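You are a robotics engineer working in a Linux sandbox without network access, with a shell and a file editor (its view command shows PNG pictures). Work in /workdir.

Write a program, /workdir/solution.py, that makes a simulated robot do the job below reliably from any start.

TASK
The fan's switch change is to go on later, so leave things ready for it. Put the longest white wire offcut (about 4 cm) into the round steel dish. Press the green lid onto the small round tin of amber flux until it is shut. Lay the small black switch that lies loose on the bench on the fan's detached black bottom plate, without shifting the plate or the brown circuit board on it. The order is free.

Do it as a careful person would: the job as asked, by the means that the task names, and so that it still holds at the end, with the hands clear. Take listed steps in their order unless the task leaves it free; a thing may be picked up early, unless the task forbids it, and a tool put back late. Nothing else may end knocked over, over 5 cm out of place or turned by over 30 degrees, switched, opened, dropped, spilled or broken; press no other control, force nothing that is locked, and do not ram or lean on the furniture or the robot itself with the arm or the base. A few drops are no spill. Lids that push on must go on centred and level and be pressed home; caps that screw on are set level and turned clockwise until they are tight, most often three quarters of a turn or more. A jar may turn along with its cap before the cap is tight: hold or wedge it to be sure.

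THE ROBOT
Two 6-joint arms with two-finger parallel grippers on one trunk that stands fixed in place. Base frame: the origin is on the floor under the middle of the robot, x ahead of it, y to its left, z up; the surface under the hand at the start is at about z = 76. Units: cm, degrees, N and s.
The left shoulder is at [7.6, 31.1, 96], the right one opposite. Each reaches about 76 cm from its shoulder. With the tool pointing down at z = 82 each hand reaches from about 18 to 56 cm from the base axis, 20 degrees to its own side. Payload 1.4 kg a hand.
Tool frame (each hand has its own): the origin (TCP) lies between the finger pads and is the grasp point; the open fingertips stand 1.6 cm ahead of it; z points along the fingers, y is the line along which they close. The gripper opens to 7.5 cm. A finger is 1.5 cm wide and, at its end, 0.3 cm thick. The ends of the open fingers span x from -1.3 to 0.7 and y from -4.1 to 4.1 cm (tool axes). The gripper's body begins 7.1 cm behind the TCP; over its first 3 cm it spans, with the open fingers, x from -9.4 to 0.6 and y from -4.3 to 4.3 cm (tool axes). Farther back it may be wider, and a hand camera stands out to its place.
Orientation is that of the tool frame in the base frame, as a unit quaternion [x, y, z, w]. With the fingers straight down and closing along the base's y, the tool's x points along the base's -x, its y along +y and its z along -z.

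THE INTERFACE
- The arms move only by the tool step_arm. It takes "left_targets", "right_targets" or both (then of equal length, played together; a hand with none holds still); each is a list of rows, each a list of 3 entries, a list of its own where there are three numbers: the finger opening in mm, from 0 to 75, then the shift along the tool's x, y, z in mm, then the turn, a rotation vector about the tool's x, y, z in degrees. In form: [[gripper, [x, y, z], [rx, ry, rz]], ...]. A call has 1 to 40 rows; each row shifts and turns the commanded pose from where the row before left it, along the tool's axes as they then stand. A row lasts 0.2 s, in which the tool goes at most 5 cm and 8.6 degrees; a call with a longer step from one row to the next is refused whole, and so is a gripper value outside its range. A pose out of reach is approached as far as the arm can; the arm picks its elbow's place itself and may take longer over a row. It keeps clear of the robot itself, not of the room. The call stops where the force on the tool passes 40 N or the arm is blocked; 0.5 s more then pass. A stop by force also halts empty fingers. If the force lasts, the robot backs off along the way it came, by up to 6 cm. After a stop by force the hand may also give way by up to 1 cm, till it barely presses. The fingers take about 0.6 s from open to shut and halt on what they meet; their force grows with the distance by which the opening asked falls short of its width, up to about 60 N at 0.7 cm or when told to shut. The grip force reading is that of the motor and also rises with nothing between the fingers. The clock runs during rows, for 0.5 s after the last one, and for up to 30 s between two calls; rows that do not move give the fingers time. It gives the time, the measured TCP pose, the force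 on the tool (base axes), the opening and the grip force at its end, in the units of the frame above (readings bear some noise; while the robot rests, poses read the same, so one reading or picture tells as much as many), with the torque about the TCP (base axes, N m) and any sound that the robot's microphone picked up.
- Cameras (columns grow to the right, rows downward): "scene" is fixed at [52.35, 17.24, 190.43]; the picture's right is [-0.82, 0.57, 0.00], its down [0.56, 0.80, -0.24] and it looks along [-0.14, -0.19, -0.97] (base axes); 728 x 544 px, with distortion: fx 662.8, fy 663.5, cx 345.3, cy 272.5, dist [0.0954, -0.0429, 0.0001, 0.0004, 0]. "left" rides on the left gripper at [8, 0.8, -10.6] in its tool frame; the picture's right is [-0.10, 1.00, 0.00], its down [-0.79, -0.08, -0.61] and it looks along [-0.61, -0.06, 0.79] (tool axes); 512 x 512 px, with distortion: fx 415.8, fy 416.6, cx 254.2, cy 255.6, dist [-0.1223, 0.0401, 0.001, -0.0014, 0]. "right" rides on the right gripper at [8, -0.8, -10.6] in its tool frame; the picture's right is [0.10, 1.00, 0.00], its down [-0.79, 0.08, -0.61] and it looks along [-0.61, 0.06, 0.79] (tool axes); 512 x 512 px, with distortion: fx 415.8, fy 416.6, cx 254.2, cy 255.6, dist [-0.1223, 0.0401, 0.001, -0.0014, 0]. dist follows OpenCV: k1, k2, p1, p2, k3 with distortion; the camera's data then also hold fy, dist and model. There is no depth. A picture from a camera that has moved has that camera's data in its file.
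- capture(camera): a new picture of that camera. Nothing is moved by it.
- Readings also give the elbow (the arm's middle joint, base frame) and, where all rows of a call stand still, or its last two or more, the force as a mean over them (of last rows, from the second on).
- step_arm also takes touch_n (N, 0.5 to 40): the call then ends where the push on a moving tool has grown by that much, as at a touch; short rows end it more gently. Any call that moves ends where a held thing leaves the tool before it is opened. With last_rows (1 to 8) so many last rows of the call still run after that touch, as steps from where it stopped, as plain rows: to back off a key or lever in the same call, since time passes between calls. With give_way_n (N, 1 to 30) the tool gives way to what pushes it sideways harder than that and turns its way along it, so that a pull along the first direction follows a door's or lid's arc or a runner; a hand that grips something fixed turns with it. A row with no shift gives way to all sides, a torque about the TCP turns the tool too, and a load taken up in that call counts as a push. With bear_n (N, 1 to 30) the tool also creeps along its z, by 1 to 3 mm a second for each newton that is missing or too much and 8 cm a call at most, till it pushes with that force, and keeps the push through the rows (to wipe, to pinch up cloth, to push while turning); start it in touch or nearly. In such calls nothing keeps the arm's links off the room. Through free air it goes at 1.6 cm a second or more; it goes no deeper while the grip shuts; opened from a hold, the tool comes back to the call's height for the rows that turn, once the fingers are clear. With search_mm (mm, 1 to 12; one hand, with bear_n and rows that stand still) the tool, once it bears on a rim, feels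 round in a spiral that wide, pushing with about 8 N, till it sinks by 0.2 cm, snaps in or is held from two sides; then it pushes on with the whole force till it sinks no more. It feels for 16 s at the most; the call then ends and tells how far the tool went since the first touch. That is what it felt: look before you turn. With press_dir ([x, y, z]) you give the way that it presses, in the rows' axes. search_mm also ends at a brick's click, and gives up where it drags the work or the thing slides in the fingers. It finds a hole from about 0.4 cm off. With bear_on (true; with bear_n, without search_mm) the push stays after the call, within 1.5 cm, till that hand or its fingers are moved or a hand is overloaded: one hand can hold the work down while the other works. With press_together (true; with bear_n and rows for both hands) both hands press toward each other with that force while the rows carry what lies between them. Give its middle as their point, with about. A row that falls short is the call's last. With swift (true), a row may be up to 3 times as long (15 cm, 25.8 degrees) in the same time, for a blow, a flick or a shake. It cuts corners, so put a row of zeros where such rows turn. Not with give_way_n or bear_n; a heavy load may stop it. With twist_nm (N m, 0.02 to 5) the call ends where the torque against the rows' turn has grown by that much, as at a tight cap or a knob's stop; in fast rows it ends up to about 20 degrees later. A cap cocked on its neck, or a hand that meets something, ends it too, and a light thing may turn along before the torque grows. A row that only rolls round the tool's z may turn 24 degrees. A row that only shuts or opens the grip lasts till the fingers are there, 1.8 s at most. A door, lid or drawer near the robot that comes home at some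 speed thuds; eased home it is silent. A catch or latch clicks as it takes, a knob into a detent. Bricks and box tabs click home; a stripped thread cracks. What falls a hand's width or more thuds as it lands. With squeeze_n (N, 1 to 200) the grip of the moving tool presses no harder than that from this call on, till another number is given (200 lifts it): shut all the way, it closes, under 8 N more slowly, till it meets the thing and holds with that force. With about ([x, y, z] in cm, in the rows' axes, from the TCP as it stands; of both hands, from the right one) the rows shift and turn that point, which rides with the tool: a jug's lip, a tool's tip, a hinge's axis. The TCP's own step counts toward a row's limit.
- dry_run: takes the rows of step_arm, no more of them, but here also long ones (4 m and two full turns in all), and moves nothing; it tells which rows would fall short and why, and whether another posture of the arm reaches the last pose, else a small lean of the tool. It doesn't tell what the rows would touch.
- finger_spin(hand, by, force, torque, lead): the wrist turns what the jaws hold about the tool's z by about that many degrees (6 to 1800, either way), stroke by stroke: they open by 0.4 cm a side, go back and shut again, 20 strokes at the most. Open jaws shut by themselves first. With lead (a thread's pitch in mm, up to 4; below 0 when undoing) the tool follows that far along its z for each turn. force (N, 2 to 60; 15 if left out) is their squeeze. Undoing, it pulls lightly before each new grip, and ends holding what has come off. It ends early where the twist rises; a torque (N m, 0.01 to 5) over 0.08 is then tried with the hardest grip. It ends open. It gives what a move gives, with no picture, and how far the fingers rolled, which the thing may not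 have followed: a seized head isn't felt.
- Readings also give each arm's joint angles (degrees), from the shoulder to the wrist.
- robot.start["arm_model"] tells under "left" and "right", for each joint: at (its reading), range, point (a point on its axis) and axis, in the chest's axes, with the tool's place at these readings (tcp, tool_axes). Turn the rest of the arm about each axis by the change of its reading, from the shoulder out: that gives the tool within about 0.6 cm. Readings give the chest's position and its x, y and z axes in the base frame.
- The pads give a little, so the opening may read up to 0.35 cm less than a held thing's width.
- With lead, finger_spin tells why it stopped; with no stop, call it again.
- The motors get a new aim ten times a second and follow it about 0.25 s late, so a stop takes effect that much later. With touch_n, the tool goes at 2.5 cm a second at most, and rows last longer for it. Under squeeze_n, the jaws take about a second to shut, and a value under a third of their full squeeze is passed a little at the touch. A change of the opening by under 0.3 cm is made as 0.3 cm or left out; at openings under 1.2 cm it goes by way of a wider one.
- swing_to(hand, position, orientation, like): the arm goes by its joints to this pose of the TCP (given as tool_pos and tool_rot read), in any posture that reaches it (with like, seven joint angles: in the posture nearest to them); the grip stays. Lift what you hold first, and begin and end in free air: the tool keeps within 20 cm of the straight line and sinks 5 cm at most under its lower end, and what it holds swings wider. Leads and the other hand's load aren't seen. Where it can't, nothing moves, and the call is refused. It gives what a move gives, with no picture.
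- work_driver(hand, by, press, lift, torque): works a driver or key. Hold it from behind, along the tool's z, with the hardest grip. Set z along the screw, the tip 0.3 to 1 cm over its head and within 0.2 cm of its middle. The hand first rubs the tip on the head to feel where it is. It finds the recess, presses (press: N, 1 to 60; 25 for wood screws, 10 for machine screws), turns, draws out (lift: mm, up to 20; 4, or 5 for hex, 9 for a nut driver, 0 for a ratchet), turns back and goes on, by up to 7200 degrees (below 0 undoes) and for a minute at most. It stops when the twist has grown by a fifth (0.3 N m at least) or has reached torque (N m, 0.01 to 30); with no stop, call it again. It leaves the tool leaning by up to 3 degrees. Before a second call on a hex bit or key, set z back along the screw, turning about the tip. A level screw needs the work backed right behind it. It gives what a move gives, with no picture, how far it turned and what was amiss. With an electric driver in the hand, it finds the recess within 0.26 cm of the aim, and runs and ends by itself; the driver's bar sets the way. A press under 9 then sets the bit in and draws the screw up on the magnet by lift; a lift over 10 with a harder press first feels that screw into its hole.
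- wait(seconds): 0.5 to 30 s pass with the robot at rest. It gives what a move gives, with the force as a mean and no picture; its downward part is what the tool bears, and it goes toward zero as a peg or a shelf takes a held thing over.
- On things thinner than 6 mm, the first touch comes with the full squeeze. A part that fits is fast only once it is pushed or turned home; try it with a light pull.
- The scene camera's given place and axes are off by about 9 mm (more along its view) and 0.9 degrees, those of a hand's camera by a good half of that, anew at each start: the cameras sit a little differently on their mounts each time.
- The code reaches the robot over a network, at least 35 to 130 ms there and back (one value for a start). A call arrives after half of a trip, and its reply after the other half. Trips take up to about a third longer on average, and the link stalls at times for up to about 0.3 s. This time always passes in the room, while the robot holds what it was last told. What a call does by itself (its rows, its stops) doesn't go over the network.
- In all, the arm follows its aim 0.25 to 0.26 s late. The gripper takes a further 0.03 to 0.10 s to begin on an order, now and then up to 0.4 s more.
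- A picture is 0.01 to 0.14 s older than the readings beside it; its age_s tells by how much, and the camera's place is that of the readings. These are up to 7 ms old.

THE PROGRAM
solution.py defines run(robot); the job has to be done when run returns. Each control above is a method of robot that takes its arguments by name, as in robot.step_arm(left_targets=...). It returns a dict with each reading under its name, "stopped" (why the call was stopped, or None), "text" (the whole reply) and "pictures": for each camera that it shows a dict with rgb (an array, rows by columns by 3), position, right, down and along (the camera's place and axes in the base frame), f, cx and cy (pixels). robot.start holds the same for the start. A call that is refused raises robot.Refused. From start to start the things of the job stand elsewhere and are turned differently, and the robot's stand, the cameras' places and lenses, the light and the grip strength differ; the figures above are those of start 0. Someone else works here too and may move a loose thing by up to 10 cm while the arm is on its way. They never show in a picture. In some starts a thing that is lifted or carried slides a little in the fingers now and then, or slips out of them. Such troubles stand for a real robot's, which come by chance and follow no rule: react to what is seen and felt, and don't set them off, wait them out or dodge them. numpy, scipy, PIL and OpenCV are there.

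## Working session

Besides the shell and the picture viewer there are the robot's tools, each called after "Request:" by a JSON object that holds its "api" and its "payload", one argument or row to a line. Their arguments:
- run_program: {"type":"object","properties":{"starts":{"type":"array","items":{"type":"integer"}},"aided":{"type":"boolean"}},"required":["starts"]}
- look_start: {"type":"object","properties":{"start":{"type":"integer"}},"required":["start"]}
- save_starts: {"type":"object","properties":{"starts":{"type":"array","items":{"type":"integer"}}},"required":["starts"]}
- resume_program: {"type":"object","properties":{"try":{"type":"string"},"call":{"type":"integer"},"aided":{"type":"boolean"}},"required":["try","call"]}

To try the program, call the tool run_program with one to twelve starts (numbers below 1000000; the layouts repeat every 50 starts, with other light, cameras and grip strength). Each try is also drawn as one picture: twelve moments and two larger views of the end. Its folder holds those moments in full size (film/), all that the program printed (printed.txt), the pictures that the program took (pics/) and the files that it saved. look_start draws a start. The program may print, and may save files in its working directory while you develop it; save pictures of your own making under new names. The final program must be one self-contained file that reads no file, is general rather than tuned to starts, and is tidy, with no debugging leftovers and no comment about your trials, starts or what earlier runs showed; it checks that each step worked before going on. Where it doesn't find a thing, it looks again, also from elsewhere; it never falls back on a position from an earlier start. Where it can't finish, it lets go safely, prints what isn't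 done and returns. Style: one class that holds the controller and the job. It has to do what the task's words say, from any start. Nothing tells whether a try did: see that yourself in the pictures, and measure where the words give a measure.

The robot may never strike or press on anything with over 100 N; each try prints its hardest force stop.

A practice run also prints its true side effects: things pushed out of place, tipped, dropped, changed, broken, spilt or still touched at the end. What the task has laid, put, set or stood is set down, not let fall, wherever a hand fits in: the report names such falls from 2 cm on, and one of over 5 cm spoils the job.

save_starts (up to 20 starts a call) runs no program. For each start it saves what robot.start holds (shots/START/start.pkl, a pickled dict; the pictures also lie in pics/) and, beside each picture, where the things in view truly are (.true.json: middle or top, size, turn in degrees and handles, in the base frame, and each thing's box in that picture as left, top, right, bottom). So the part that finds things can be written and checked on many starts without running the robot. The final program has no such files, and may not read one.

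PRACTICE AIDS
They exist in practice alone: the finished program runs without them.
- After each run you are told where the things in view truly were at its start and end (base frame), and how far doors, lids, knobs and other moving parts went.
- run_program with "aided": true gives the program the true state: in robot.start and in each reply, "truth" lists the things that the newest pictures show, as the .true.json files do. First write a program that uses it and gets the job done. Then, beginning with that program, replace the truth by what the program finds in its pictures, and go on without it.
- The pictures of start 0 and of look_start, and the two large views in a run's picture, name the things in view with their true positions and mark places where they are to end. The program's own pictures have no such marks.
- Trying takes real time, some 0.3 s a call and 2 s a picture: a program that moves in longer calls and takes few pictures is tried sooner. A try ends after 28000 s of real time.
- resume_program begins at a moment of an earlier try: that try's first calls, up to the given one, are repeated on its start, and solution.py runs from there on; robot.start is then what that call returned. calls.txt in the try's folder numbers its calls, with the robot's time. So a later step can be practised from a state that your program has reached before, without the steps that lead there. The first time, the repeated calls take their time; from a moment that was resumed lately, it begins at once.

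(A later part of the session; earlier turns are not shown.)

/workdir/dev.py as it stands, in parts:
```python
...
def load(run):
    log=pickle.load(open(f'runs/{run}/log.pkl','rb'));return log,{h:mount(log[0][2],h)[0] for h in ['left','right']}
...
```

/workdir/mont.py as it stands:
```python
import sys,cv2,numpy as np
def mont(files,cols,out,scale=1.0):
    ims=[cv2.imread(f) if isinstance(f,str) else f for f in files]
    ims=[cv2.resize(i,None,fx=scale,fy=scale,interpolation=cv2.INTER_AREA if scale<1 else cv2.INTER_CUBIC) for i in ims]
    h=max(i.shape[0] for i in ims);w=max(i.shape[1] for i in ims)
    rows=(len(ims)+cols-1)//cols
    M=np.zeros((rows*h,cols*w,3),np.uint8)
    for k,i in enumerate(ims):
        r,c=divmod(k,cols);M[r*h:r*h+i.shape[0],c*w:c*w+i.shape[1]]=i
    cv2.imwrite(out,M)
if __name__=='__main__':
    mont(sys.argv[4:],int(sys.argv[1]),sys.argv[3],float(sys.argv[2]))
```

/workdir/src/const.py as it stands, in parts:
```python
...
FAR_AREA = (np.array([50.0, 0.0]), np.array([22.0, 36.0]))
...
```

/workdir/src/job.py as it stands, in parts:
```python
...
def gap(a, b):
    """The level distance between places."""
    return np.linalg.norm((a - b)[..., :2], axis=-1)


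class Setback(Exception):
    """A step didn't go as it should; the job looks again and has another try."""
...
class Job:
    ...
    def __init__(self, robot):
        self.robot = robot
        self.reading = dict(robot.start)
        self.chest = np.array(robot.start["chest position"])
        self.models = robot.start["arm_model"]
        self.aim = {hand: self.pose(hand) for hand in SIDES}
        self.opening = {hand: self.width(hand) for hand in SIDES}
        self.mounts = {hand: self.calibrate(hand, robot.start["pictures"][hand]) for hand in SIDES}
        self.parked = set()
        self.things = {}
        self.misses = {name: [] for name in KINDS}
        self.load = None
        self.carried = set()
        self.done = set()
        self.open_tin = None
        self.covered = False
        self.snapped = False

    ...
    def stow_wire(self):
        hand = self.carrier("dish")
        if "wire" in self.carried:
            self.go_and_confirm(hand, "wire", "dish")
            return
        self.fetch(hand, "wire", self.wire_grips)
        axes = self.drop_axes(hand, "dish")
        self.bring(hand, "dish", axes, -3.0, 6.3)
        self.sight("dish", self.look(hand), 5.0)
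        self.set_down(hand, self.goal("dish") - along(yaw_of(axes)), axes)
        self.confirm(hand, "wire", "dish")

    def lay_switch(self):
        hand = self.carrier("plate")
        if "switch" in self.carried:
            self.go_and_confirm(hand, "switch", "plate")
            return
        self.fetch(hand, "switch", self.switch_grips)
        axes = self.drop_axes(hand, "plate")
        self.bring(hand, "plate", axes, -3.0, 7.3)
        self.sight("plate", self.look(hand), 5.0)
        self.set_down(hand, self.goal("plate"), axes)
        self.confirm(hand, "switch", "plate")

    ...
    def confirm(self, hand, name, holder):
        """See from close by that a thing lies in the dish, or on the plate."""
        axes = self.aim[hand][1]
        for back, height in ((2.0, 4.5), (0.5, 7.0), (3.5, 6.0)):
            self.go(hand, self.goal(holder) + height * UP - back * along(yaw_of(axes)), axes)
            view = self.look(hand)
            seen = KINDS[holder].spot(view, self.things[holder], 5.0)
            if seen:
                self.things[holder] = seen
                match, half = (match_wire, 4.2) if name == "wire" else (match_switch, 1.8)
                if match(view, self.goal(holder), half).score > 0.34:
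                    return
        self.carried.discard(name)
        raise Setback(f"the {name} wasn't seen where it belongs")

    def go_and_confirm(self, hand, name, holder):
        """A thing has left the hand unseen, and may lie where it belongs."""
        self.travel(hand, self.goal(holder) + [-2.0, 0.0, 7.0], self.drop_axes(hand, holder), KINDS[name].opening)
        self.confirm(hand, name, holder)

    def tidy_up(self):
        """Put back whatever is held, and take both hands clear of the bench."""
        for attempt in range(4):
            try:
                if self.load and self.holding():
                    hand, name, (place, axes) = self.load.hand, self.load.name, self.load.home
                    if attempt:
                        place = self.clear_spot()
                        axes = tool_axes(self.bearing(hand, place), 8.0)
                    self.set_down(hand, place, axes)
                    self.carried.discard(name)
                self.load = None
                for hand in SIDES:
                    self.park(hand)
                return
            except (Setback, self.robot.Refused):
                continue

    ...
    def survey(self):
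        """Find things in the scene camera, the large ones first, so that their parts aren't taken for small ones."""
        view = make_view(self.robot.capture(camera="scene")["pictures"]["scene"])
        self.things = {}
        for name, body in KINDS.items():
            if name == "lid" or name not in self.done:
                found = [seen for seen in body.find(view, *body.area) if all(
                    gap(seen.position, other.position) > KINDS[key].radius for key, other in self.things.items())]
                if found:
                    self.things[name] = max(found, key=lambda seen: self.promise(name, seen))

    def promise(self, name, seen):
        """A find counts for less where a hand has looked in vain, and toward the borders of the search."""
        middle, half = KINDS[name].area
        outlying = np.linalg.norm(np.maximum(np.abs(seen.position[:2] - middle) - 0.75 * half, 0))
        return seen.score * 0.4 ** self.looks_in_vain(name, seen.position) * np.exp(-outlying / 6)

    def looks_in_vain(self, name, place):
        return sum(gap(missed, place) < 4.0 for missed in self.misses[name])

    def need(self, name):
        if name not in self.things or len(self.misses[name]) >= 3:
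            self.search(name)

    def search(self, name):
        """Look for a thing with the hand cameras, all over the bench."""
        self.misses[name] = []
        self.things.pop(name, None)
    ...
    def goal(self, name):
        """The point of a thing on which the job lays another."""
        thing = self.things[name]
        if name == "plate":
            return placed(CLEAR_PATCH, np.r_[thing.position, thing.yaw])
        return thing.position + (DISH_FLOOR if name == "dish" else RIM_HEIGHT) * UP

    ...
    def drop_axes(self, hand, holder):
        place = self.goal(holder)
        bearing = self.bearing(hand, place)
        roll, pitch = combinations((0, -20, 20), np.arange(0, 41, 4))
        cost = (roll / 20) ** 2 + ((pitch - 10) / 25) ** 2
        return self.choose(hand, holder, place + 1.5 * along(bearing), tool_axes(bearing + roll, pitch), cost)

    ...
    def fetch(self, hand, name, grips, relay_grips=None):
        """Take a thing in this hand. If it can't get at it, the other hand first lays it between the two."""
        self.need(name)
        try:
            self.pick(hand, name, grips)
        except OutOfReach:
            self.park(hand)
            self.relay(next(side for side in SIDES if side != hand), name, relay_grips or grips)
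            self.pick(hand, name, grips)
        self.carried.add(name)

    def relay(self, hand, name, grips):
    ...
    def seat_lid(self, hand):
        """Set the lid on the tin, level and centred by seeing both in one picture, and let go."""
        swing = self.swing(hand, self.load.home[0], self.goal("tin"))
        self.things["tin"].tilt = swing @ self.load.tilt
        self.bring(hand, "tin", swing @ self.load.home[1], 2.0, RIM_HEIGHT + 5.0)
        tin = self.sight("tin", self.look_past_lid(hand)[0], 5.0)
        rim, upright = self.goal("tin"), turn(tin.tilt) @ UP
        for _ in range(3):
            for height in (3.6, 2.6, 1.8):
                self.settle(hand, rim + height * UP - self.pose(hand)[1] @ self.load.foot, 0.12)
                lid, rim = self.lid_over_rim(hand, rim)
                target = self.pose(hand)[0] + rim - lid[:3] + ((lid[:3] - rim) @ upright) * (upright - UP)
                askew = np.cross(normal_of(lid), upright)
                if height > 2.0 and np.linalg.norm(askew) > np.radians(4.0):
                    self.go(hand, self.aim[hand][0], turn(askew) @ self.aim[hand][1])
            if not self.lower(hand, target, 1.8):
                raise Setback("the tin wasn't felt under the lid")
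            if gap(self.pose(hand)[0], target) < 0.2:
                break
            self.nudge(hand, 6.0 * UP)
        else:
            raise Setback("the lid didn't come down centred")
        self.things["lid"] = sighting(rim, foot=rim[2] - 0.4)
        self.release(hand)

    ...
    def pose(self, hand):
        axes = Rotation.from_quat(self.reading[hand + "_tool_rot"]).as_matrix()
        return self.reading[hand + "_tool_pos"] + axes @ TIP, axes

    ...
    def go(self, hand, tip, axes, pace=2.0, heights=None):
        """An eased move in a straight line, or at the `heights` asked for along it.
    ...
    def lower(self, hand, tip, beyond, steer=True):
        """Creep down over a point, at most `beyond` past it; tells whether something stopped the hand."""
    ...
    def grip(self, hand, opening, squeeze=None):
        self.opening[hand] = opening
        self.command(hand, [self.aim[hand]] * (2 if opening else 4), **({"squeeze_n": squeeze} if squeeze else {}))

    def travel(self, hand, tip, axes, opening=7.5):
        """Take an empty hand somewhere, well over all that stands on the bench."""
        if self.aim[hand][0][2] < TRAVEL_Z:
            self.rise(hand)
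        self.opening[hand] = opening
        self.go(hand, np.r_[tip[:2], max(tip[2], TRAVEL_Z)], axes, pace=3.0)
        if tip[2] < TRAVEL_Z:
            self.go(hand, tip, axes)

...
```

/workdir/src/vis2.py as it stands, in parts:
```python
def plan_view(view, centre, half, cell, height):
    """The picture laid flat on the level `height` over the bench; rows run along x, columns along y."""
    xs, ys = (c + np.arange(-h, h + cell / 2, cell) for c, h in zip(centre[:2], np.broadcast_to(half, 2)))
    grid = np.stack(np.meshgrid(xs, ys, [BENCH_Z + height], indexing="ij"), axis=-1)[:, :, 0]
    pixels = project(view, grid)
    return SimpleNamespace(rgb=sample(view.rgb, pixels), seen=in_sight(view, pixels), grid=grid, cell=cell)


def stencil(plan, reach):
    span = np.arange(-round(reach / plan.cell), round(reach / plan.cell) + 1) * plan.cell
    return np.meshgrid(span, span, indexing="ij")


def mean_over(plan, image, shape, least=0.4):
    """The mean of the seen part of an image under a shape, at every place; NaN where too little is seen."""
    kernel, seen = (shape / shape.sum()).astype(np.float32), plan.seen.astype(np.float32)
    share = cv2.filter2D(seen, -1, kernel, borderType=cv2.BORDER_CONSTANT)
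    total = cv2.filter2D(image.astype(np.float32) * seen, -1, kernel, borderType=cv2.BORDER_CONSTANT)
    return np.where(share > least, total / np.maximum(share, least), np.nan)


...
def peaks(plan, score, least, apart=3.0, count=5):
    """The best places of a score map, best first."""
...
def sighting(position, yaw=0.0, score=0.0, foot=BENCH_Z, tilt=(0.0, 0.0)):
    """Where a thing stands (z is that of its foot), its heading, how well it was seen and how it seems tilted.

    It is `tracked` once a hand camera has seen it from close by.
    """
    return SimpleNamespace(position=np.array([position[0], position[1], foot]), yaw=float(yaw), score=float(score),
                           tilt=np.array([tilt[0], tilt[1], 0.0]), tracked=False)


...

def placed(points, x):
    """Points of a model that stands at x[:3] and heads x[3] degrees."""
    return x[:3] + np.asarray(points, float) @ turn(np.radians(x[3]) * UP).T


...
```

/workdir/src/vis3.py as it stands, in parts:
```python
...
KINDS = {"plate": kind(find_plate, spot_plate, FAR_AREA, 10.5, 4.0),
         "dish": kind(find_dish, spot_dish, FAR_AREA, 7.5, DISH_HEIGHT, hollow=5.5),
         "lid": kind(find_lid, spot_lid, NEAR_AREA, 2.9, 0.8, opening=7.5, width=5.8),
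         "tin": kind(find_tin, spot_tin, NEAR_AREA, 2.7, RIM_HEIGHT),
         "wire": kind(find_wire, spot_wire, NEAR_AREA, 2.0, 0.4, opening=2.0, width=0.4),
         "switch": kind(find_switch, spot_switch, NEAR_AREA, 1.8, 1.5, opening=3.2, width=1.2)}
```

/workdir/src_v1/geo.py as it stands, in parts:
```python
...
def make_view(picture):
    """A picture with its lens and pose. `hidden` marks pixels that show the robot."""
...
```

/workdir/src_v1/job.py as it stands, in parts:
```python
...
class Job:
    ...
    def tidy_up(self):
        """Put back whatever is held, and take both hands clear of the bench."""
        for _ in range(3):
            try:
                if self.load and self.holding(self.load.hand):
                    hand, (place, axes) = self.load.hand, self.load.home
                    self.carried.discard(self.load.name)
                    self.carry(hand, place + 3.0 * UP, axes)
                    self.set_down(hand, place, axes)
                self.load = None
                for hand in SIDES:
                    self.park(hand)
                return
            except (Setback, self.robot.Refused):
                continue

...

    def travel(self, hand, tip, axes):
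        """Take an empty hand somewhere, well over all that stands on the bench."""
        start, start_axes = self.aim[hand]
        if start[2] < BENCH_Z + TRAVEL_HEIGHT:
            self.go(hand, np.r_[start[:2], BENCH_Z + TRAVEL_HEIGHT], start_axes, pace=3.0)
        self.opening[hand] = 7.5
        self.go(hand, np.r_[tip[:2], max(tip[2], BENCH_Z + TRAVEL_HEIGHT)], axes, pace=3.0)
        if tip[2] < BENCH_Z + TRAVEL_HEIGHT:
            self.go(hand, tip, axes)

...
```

```bash
cd /workdir && rm -f v/*.png && cat > t35.py <<'E'
from dev import *
def find_changes(view, earlier, centre, half):
    plans=[plan_view(v,centre,half,0.2,1.0) for v in (view,earlier)]
    now,then=(cv2.GaussianBlur(np.log(p.rgb+25),(0,0),0.8) for p in plans)
    d=now-then; d-=cv2.GaussianBlur(d,(0,0),8)
    c=np.abs(d).max(axis=2)
    return plans[0],c
ims=[]
for run,drops in [('015_start26',(42,99)),('015_start27',(28,113)),('015_start28',(29,60)),('015_start29',(31,80))]:
    log,M=load(run); S=[i for i,(n,k,r) in enumerate(log) if n=='capture' and k['camera']=='scene']
    for dr in drops:
        a=max(i for i in S if i<dr);b=min(i for i in S if i>dr)
        va,vb=(make_view(log[i][2]['pictures']['scene']) for i in (a,b))
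        p,c=find_changes(vb,va,np.array([45.,0]),np.array([26.,40]))
        sc=mean_over(p,(c-0.06).clip(0,0.2),np.hypot(*stencil(p,1.6))<1.6)
        print(run,dr,[(tuple(x.position[:2].round(1).tolist()),round(x.score,3)) for x in peaks(p,sc,0.001,4,6)],[(t['name'][-6:],t['centre']) for t in log[b][2]['truth'] if t['name'] in('white wire offcut','new power switch')])
        ims.append((c*600).clip(0,255).astype(np.uint8))
cv2.imwrite('v/a.png',np.vstack([np.hstack(ims[:4]),np.hstack(ims[4:])]))
E
python3 t35.py
```

```text
015_start26 42 [((53.6, -9.4), 0.121), ((37.2, -15.4), 0.064), ((27.0, -37.0), 0.012)] [('offcut', [30.7, 19.0, 76.2]), ('switch', [52.5, -9.6, 80.7])]
015_start26 99 [((30.6, 20.8), 0.049), ((51.4, 23.6), 0.039), ((48.2, 26.0), 0.007)] [('offcut', [51.3, 22.3, 77.6]), ('switch', [52.5, -9.6, 80.7])]
015_start27 28 [((41.2, 20.0), 0.063), ((54.8, 23.4), 0.038), ((51.6, 25.8), 0.008), ((54.4, 30.6), 0.006), ((20.4, -1.6), 0.001)] [('offcut', [56.5, 26.9, 77.6]), ('switch', [35.6, -8.7, 76.7])]
015_start27 113 [((51.8, -12.6), 0.06), ((34.2, -12.0), 0.056)] [('offcut', [56.5, 26.9, 77.6]), ('switch', [53.6, -9.9, 76.6])]
015_start28 29 [((36.8, 12.6), 0.05), ((53.0, 23.0), 0.033)] [('offcut', [52.7, 23.1, 77.6]), ('switch', [34.3, -1.2, 76.7])]
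015_start28 60 [((34.6, -2.2), 0.061), ((44.6, -8.2), 0.048), ((27.6, -40.0), 0.02)] [('offcut', [52.7, 23.1, 77.6]), ('switch', [43.7, -8.5, 76.6])]
015_start29 31 [((46.2, 19.6), 0.05), ((51.2, 26.2), 0.047), ((55.2, 26.0), 0.016), ((28.6, -33.2), 0.007), ((42.4, 18.2), 0.002)] [('offcut', [51.3, 26.8, 77.6]), ('switch', [41.0, -14.0, 76.7])]
015_start29 80 [((42.8, -14.0), 0.1), ((55.0, -6.8), 0.095), ((29.4, -30.0), 0.001)] [('offcut', [51.3, 26.8, 77.6]), ('switch', [52.8, -5.5, 80.7])]
```

View /workdir/v/a.png

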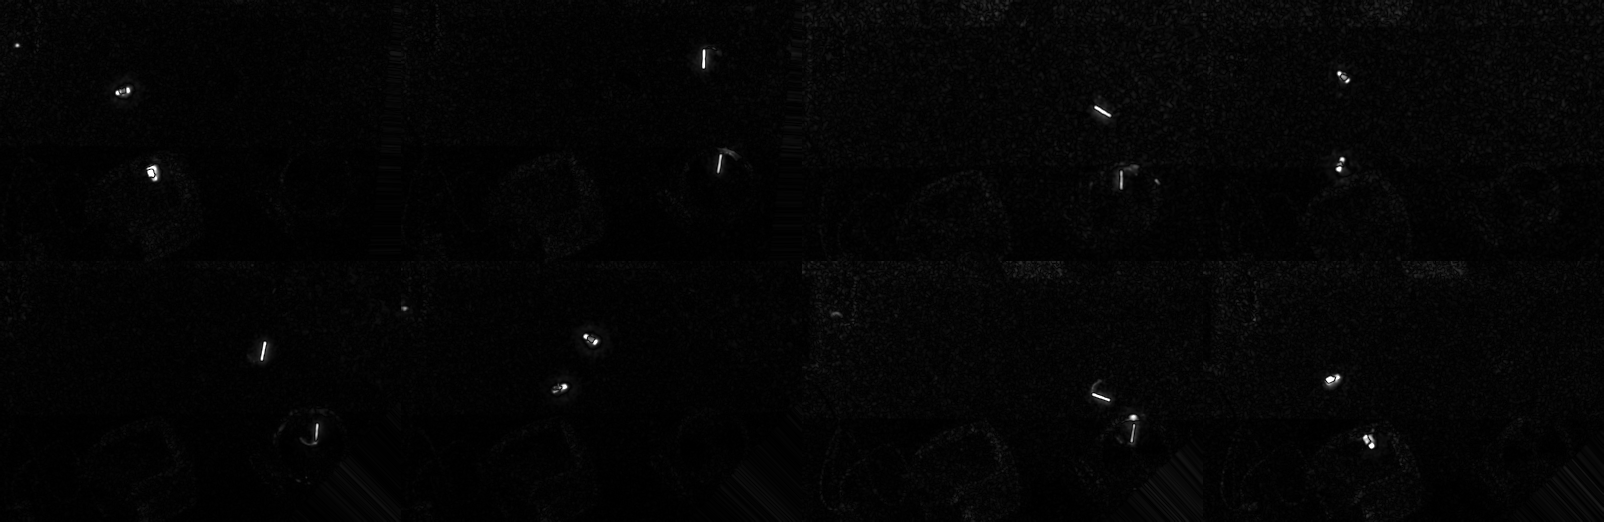

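```bash
cd /workdir && python3 - <<'E'
def rep(a,b):
    global s
    assert s.count(a)==1,a
    s=s.replace(a,b)
p='src/job.py';s=open(p).read()
rep('''        self.carried = set()
''','')
rep('''        self.misses = {name: [] for name in KINDS}
''','''        self.last_survey = None
        self.strays = {}
        self.misses = {name: [] for name in KINDS}
''')
rep('''        if "wire" in self.carried:
            self.go_and_confirm(hand, "wire", "dish")
            return
''','''        if self.lies_on("wire", "dish"):
            return
''')
rep('''        if "switch" in self.carried:
            self.go_and_confirm(hand, "switch", "plate")
            return
''','''        if self.lies_on("switch", "plate"):
            return
''')
rep('''        self.carried.discard(name)
        raise Setback(f"the {name} wasn't seen where it belongs")

    def go_and_confirm(self, hand, name, holder):
        """A thing has left the hand unseen, and may lie where it belongs."""
        self.travel(hand, self.goal(holder) + [-2.0, 0.0, 7.0], self.drop_axes(hand, holder), KINDS[name].opening)
        self.confirm(hand, name, holder)
''','''        raise Setback(f"the {name} wasn't seen where it belongs")

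    def lies_on(self, name, holder):
        """Whether the scene camera has seen a thing arrive in the dish, or on the plate."""
        return name in self.strays and gap(self.strays[name], self.things[holder].position) < KINDS[holder].radius - 1.0
''')
rep('''                    hand, name, (place, axes) = self.load.hand, self.load.name, self.load.home
''','''                    hand, (place, axes) = self.load.hand, self.load.home
''')
rep('''                    self.carried.discard(name)
''','')
rep('''        self.carried.add(name)
''','')
rep('''                    self.things[name] = max(found, key=lambda seen: self.promise(name, seen))

''','''                    self.things[name] = max(found, key=lambda seen: self.promise(name, seen))
        if self.last_survey:
            self.follow_strays(view, *self.last_survey)
        self.last_survey = view, {name: thing.position for name, thing in self.things.items()}

    def follow_strays(self, view, earlier, places):
        """A small thing that has left its place lies where else the picture has changed, on whatever ground."""
        changes = [seen.position for seen in find_changes(view, earlier, *FAR_AREA)]
        loose = [places[name] for name in ("lid", "tin", "wire", "switch") if name in places]
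        fresh = [change for change in changes if all(gap(change, place) > 4.0 for place in loose)]
        for name in {"wire", "switch"} - self.done:
            if fresh and name in places and any(gap(change, places[name]) < 3.0 for change in changes):
                self.strays[name] = fresh[0]
            if name in self.strays and self.looks_in_vain(name, self.strays[name]) < 2:
                self.things[name] = sighting(self.strays[name])
                self.things[name].certain = True

''')
rep('''            if not self.lower(hand, target, 1.8):
                raise Setback("the tin wasn't felt under the lid")
            if gap(self.pose(hand)[0], target) < 0.2:
                break
''','''            self.lower(hand, target, 1.2)
            tip = self.pose(hand)[0]
            if gap(tip, target) < 0.25 or tip[2] < target[2] - 0.4:
                break
''')
rep('''    def travel(self, hand, tip, axes, opening=7.5):''','''    def travel(self, hand, tip, axes):''')
rep('''        self.opening[hand] = opening
        self.go(hand, np.r_[tip[:2], max''','''        self.opening[hand] = 7.5
        self.go(hand, np.r_[tip[:2], max''')
open(p,'w').write(s)

p='src/vis2.py';s=open(p).read()
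rep('''    It is `tracked` once a hand camera has seen it from close by.
''','''    It is `certain` to be there where the scene camera saw it arrive, and `tracked` once a hand camera has seen it.
''')
rep("0.0]), tracked=False)","0.0]), certain=False, tracked=False)")
rep('''def placed(points, x):''','''def find_changes(view, earlier, centre, half):
    """Small patches in which two pictures of a fixed camera differ."""
    plan, before = (plan_view(picture, centre, half, 0.2, 1.0) for picture in (view, earlier))
    change = cv2.GaussianBlur(np.log((plan.rgb + 25) / (before.rgb + 25)), (0, 0), 0.8)
    change = np.abs(change - cv2.GaussianBlur(change, (0, 0), 8)).max(axis=2)
    disc = np.hypot(*stencil(plan, 1.6)) < 1.6
    return peaks(plan, mean_over(plan, (change - 0.06).clip(0, 0.2), disc), 0.018, apart=4.0, count=8)


def placed(points, x):''')
open(p,'w').write(s)

p='src/vis3.py';s=open(p).read()
print(s[:1200])
E
grep -n "AREA" src/*.py
```

```text
def spot_wire(view, near, half):
    if near.tracked:
        best = match_wire(view, near.position, half, near.yaw + np.arange(-9, 10, 3))
        return best if best.score > 0.55 else None
    return next((seen for seen in find_wire(view, near.position, half + WIRE_LENGTH / 2) if seen.score > 0.3), None)


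def spot_switch(view, near, half):
    if near.tracked:
        best = match_switch(view, near.position, half, near.yaw + np.arange(-15, 16, 5))
        return best if best.score > 0.28 else None
    places = [seen.position for seen in find_switch(view, near.position, half)[:3]] + [near.position]
    best = max((match_switch(view, place, 2.0) for place in places), key=lambda seen: seen.score)
    return best if best.score > 0.38 else None


def spot_lid(view, near, half):
    places = [near.position] + [seen.position for seen in find_lid(view, near.position, half + 3.0)[:2]]
    x, found = max((fit_lid(view, np.r_[place, 0, 0]) for place in places), key=lambda fit: fit[1])
    return sighting(x, 0.0, found, x[2], x[3:]) if found > 0.6 else None


def spot_tin(view, near, half):
    places = [near.position] + [seen.position for seen in find_tin(view, near.position, half)[:2]]
  
src/const.py:52:NEAR_AREA = (np.array([39.0, 0.0]), np.array([20.0, 40.0]))
src/const.py:53:FAR_AREA = (np.array([50.0, 0.0]), np.array([22.0, 36.0]))
src/job.py:173:        changes = [seen.position for seen in find_changes(view, earlier, *FAR_AREA)]
src/vis2.py:103:    for label in np.flatnonzero(np.abs(stats[:, cv2.CC_STAT_AREA] * plan.cell ** 2 - 1.7) < 1.0):
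src/vis3.py:45:KINDS = {"plate": kind(find_plate, spot_plate, FAR_AREA, 10.5, 4.0),
src/vis3.py:46:         "dish": kind(find_dish, spot_dish, FAR_AREA, 7.5, DISH_HEIGHT, hollow=5.5),
src/vis3.py:47:         "lid": kind(find_lid, spot_lid, NEAR_AREA, 2.9, 0.8, opening=7.5, width=5.8),
src/vis3.py:48:         "tin": kind(find_tin, spot_tin, NEAR_AREA, 2.7, RIM_HEIGHT),
src/vis3.py:49:         "wire": kind(find_wire, spot_wire, NEAR_AREA, 2.0, 0.4, opening=2.0, width=0.4),
src/vis3.py:50:         "switch": kind(find_switch, spot_switch, NEAR_AREA, 1.8, 1.5, opening=3.2, width=1.2)}
```

```bash
cd /workdir && ls && wc -l src/*.py && cat build.sh && cat src/head.py src/const.py src/geo.py
```

```text
an1.py
base.py
build.sh
dev.py
e1.py
e2.py
e3.py
ex.py
ex_.py
fing.py
inj.py
inj_.py
kin.py
lg.py
mont.py
ortho.py
pics
res.py
runs
shots
solution.py
src
src_v1
start0
t1.py
t10.py
t11.py
t12.py
t13.py
t14.py
t15.py
t16.py
t17.py
t18.py
t19.py
t2.py
t20.py
t21.py
t22.py
t23.py
t24.py
t25.py
t26.py
t27.py
t28.py
t29.py
t3.py
t30.py
t31.py
t32.py
t33.py
t34.py
t35.py
t4.py
t5.py
t6.py
t7.py
t8.py
t9.py
tab.py
tr.sh
v
vo.py
   41 src/arm.py
   64 src/const.py
   64 src/devtail.py
  133 src/geo.py
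    6 src/head.py
  637 src/job.py
   76 src/vis1.py
  216 src/vis2.py
   52 src/vis3.py
 1289 total
#!/bin/bash
cd /workdir; cat src/{head,const,geo,vis1,vis2,vis3,arm,job}.py > solution.py
[ "$1" = dev ] && cat src/devtail.py >> solution.py
[ -n "$2" ] && cat $2 >> solution.py
python3 -c "import solution"
from itertools import product
from types import SimpleNamespace

import cv2
import numpy as np
from scipy.spatial.transform import Rotation

BENCH_Z = 76.0
UP = np.array([0.0, 0.0, 1.0])
MIRROR = np.array([1.0, -1.0, 1.0])
SIDES = {"left": 1.0, "right": -1.0}

# The hand, in tool axes (y from a finger's inner face): the fingertips, the outline of a finger as the
# hand's camera sees it, and points that span the bulk of a finger and of the camera's underside.
TIP = np.array([0.0, 0.0, 1.6])
FINGER = np.array([[-3.6, 0.06, -2.1], [-0.66, -0.04, 1.45], [0.5, 0.0, 1.6],
                   [0.62, 0.21, 1.59], [0.72, 0.65, -1.25], [0.85, 1.7, -4.0]])
FINGER_BULK = np.array([[x, y, z]
                        for z, back, thick in ((1.6, -0.7, 0.3), (0.2, -1.9, 0.5), (-1.3, -3.1, 0.7),
                                               (-2.7, -4.3, 1.2), (-4.0, -5.6, 1.7), (-7.1, -9.4, 3.0))
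                        for x in (back, back / 2, 0.8) for y in (0.0, thick)])
CAMERA_BULK = np.array([[x, y, -8.8] for x in (5.5, 10.3) for y in (-3.0, 0.0, 3.0)])

# The lid's profile (radius, height over its lower edge), the tin's rim, the dish and the offcut.
LID_PROFILE = np.array([[2.88, 0.0], [2.88, 0.6], [2.72, 0.8]])
RIM_RADIUS, RIM_HEIGHT = 2.67, 1.8
DISH_RADIUS, DISH_HEIGHT, DISH_FLOOR = 7.4, 4.1, 1.5
WIRE_LENGTH, WIRE_RADIUS = 3.7, 0.22
WIRE_SHAPE = np.array(list(product((-1, 1), (-1, 1), (0,)))) * [WIRE_LENGTH / 2, WIRE_RADIUS, 0.0]

# The switch (x toward the button, from where it is gripped): body, bright cover, flange and button.
# It rests on its pins, a side or its cover (roll, dip of the button, how much such a match counts),
# with its axis SWITCH_MIDDLE over the ground.
SWITCH_PARTS = [np.array(list(product((-1.08, 0.3), (-0.49, 0.49), (-0.35, 0.44)))),
                np.array(list(product((-0.88, 0.3), (-0.5, 0.5), (0.42,)))),
                np.array(list(product((0.33, 0.43), (-0.7, 0.7), (-0.4, 0.6)))),
                np.array([[x, 0.38 * np.cos(a), 0.38 * np.sin(a)]
                          for x in (1.0, 1.7) for a in np.arange(8) * np.pi / 4])]
SWITCH_DIP, SWITCH_MIDDLE = 16.0, 0.6
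SWITCH_RESTS = ((0, SWITCH_DIP, 1.0), (90, -9.0, 0.92), (-90, -9.0, 0.92), (180, -6.0, 0.88))

# The bottom plate in its own axes (z over the bench): its outline where the fan and the board leave it
# free, lines along the board and across the raised housing, the housing's corner with the three vents
# in it, and the clear patch beside them.
PLATE_OUTLINE = np.array([[x, y, 1.2] for x, y in (
    (9.8, -3.0), (9.9, 0.0), (9.65, 4.0), (9.05, 8.1), (4.5, 9.55), (0.0, 10.15),
    (-4.5, 9.6), (-9.1, 8.15), (-9.85, 4.0), (-10.15, 0.0), (-9.7, -4.0), (-8.7, -7.0))])
BOARD_LINE = np.array([[2.0, -4.2, 4.2], [-4.0, -9.0, 4.2]])
HOUSING_LINE = np.array([[-3.5, -3.0, 3.7], [-3.5, 6.0, 3.7]])
HOUSING_CORNER = np.array([[-3.0, 7.6, 4.0], [-7.4, 7.6, 4.0], [-7.4, 2.5, 4.0]])
VENTS = [np.array([[x, y + side, 4.0] for x, side in ((-6.4, -0.16), (-6.4, 0.16), (-7.15, 0.16),
                                                      (-7.15, -0.16), (-6.4, -0.16))])
         for y in (6.1, 5.41, 4.72)]
CLEAR_PATCH = np.array([-3.5, 4.6, 4.0])

# Where to look for small and for large things (middle, half sizes), and what the hands keep clear of:
# the robot's front, and the torch and the sockets (how far to the plate's right they begin, how high).
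NEAR_AREA = (np.array([39.0, 0.0]), np.array([20.0, 40.0]))
FAR_AREA = (np.array([50.0, 0.0]), np.array([22.0, 36.0]))
ROBOT_FRONT, ROBOT_TOP = 15.5, 91.0
CLUTTER = ((20.5, 5.0), (33.0, 11.5))

PARK = np.array([25.0, 48.0, 98.4])
TRAVEL_Z = BENCH_Z + 13.0
SQUEEZE = 15.0
PRESS_FORCE = 33.0
MOST_EFFORT = 15.0
TRIES = 8


def unit(v):
    v = np.asarray(v, float)
    return v / np.linalg.norm(v, axis=-1, keepdims=True)


def turn(rotvec):
    return Rotation.from_rotvec(rotvec).as_matrix()


def turn_between(start, end):
    """Rotation vector (base axes) that takes one orientation to another."""
    return Rotation.from_matrix(end @ np.swapaxes(start, -1, -2)).as_rotvec()


def tool_axes(yaw, pitch=0.0, lean=0.0):
    """Fingers down with the camera behind them, pitched toward the heading `yaw` and leaning to its left."""
    angles = np.stack(np.broadcast_arrays(yaw, np.negative(pitch), lean), axis=-1)
    return Rotation.from_euler("ZYX", angles, degrees=True).as_matrix() * [-1.0, 1.0, -1.0]


def wrap(degrees):
    return (degrees + 180.0) % 360.0 - 180.0


def heading(v):
    return float(np.degrees(np.arctan2(v[1], v[0])))


def along(degrees):
    return np.array([np.cos(np.radians(degrees)), np.sin(np.radians(degrees)), 0.0])


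def polyline(corners, spacing):
    """Points spread over a polyline, and the line's direction at each."""
    points, tangents = [], []
    corners = np.asarray(corners, float)
    for a, b in zip(corners[:-1], corners[1:]):
        n = max(1, int(round(np.linalg.norm(b - a) / spacing)))
        points.append(a + np.outer((np.arange(n) + 0.5) / n, b - a))
        tangents.append(np.tile(unit(b - a), (n, 1)))
    return np.vstack(points), np.vstack(tangents)


def make_view(picture):
    """A picture with its lens and pose. `hidden` marks pixels that show the robot."""
    axes = np.column_stack([picture["right"], picture["down"], picture["along"]])
    rgb = np.asarray(picture["rgb"], np.float32)
    lens = np.array([[picture["f"], 0, picture["cx"]], [0, picture.get("fy", picture["f"]), picture["cy"]], [0, 0, 1]])
    return SimpleNamespace(rgb=rgb, grey=rgb.mean(axis=2), lens=lens,
                           dist=np.array(picture.get("dist", [0] * 5), float),
                           place=np.array(picture["position"], float),
                           axes=Rotation.from_matrix(axes).as_matrix(),
                           hidden=np.zeros(rgb.shape[:2], np.float32))


def project(view, points):
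    q = (np.asarray(points, float) - view.place) @ view.axes
    depth = np.maximum(q[..., 2], 1e-3)
    x, y = np.clip(q[..., 0] / depth, -2, 2), np.clip(q[..., 1] / depth, -2, 2)
    k1, k2, p1, p2, k3 = view.dist
    r2 = np.minimum(x * x + y * y, 1.2)
    gain = 1 + r2 * (k1 + r2 * (k2 + r2 * k3))
    u = x * gain + 2 * p1 * x * y + p2 * (r2 + 2 * x * x)
    v = y * gain + 2 * p2 * x * y + p1 * (r2 + 2 * y * y)
    return np.stack([u, v], axis=-1) * np.diag(view.lens)[:2] + view.lens[:2, 2]


def back_project(view, pixels, z):
    """Where the rays through these pixels meet the level plane at height z."""
    xy = cv2.undistortPoints(np.asarray(pixels, float).reshape(-1, 1, 2), view.lens, view.dist).reshape(-1, 2)
    rays = np.column_stack([xy, np.ones(len(xy))]) @ view.axes.T
    return view.place + rays * ((z - view.place[2]) / np.minimum(rays[:, 2], -1e-3))[:, None]


def sample(image, pixels, outside=None):
    pixels = np.asarray(pixels, np.float32)
    grid = pixels if pixels.ndim == 3 else pixels.reshape(1, -1, 2)
    border = cv2.BORDER_REPLICATE if outside is None else cv2.BORDER_CONSTANT
    values = cv2.remap(image, grid, None, cv2.INTER_LINEAR, borderMode=border, borderValue=outside or 0)
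    return values.reshape(pixels.shape[:-1] + image.shape[2:])


def in_sight(view, pixels):
    return sample(view.hidden, pixels, outside=1.0) < 0.01


def edge_pixels(view, points, tangents):
    """Pixels of an outline, and its normals in the picture (to the right of its course)."""
    pixels = project(view, points)
    course = unit(project(view, points + 0.01 * tangents) - pixels + 1e-12)
    return pixels, np.stack([-course[..., 1], course[..., 0]], axis=-1)


def edge_strength(image, pixels, normals, gap=1.5):
    return sample(image, pixels + gap * normals) - sample(image, pixels - gap * normals)


def fit_outline(view, image, outline, guess, leeway, reaches, least, ridge=False):
    """Fit a model's outline to the steps (or bright lines) of an image.

    `outline(x)` gives pixels and normals that point to the brighter side; `leeway` is how far
    each parameter may stray from `guess`. Gives the parameters, and for each outline point
    whether it is in sight and whether an edge of at least `least` was found on it.
    """
    guess = np.asarray(guess, float)
    x = guess.copy()
    for reach in reaches:
        pixels, normals = outline(x)
        steps = np.arange(-reach, reach + 0.01, 0.5)
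        probes = pixels[:, None] + steps[None, :, None] * normals[:, None]
        side = normals[:, None]
        if ridge:
            response = sample(image, probes) - 0.5 * (sample(image, probes + 2.5 * side)
                                                      + sample(image, probes - 2.5 * side))
        else:
            response = edge_strength(image, probes, side, 1.0)
        best = np.argmax(response * (1 - 0.4 * (steps / reach) ** 2), axis=1).clip(1, len(steps) - 2)
        before, peak, after = (response[np.arange(len(best)), best + k] for k in (-1, 0, 1))
        shift = steps[best] + np.clip(0.25 * (after - before) / np.maximum(2 * peak - before - after, 1e-6), -0.5, 0.5)
        found = pixels + shift[:, None] * normals
        seen = in_sight(view, found)
        used = seen & (peak > least)
        if used.sum() < 8:
            return x, seen, np.zeros_like(seen)
        scale = max(0.6, reach / 5)
        for _ in range(4):
            def misfit(p):
                return ((outline(p)[0] - found) * normals).sum(axis=1)
            error = misfit(x)
            slopes = np.column_stack([(misfit(x + 1e-3 * d) - error) * 1e3 for d in np.diag(leeway)])
            weighted = slopes.T * (used / (scale ** 2 + error ** 2))
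            x = x - leeway * np.linalg.solve(weighted @ slopes + np.eye(len(x)), weighted @ error + (x - guess) / leeway)
    return x, seen, used & (np.abs(misfit(x)) < 1.2)
```

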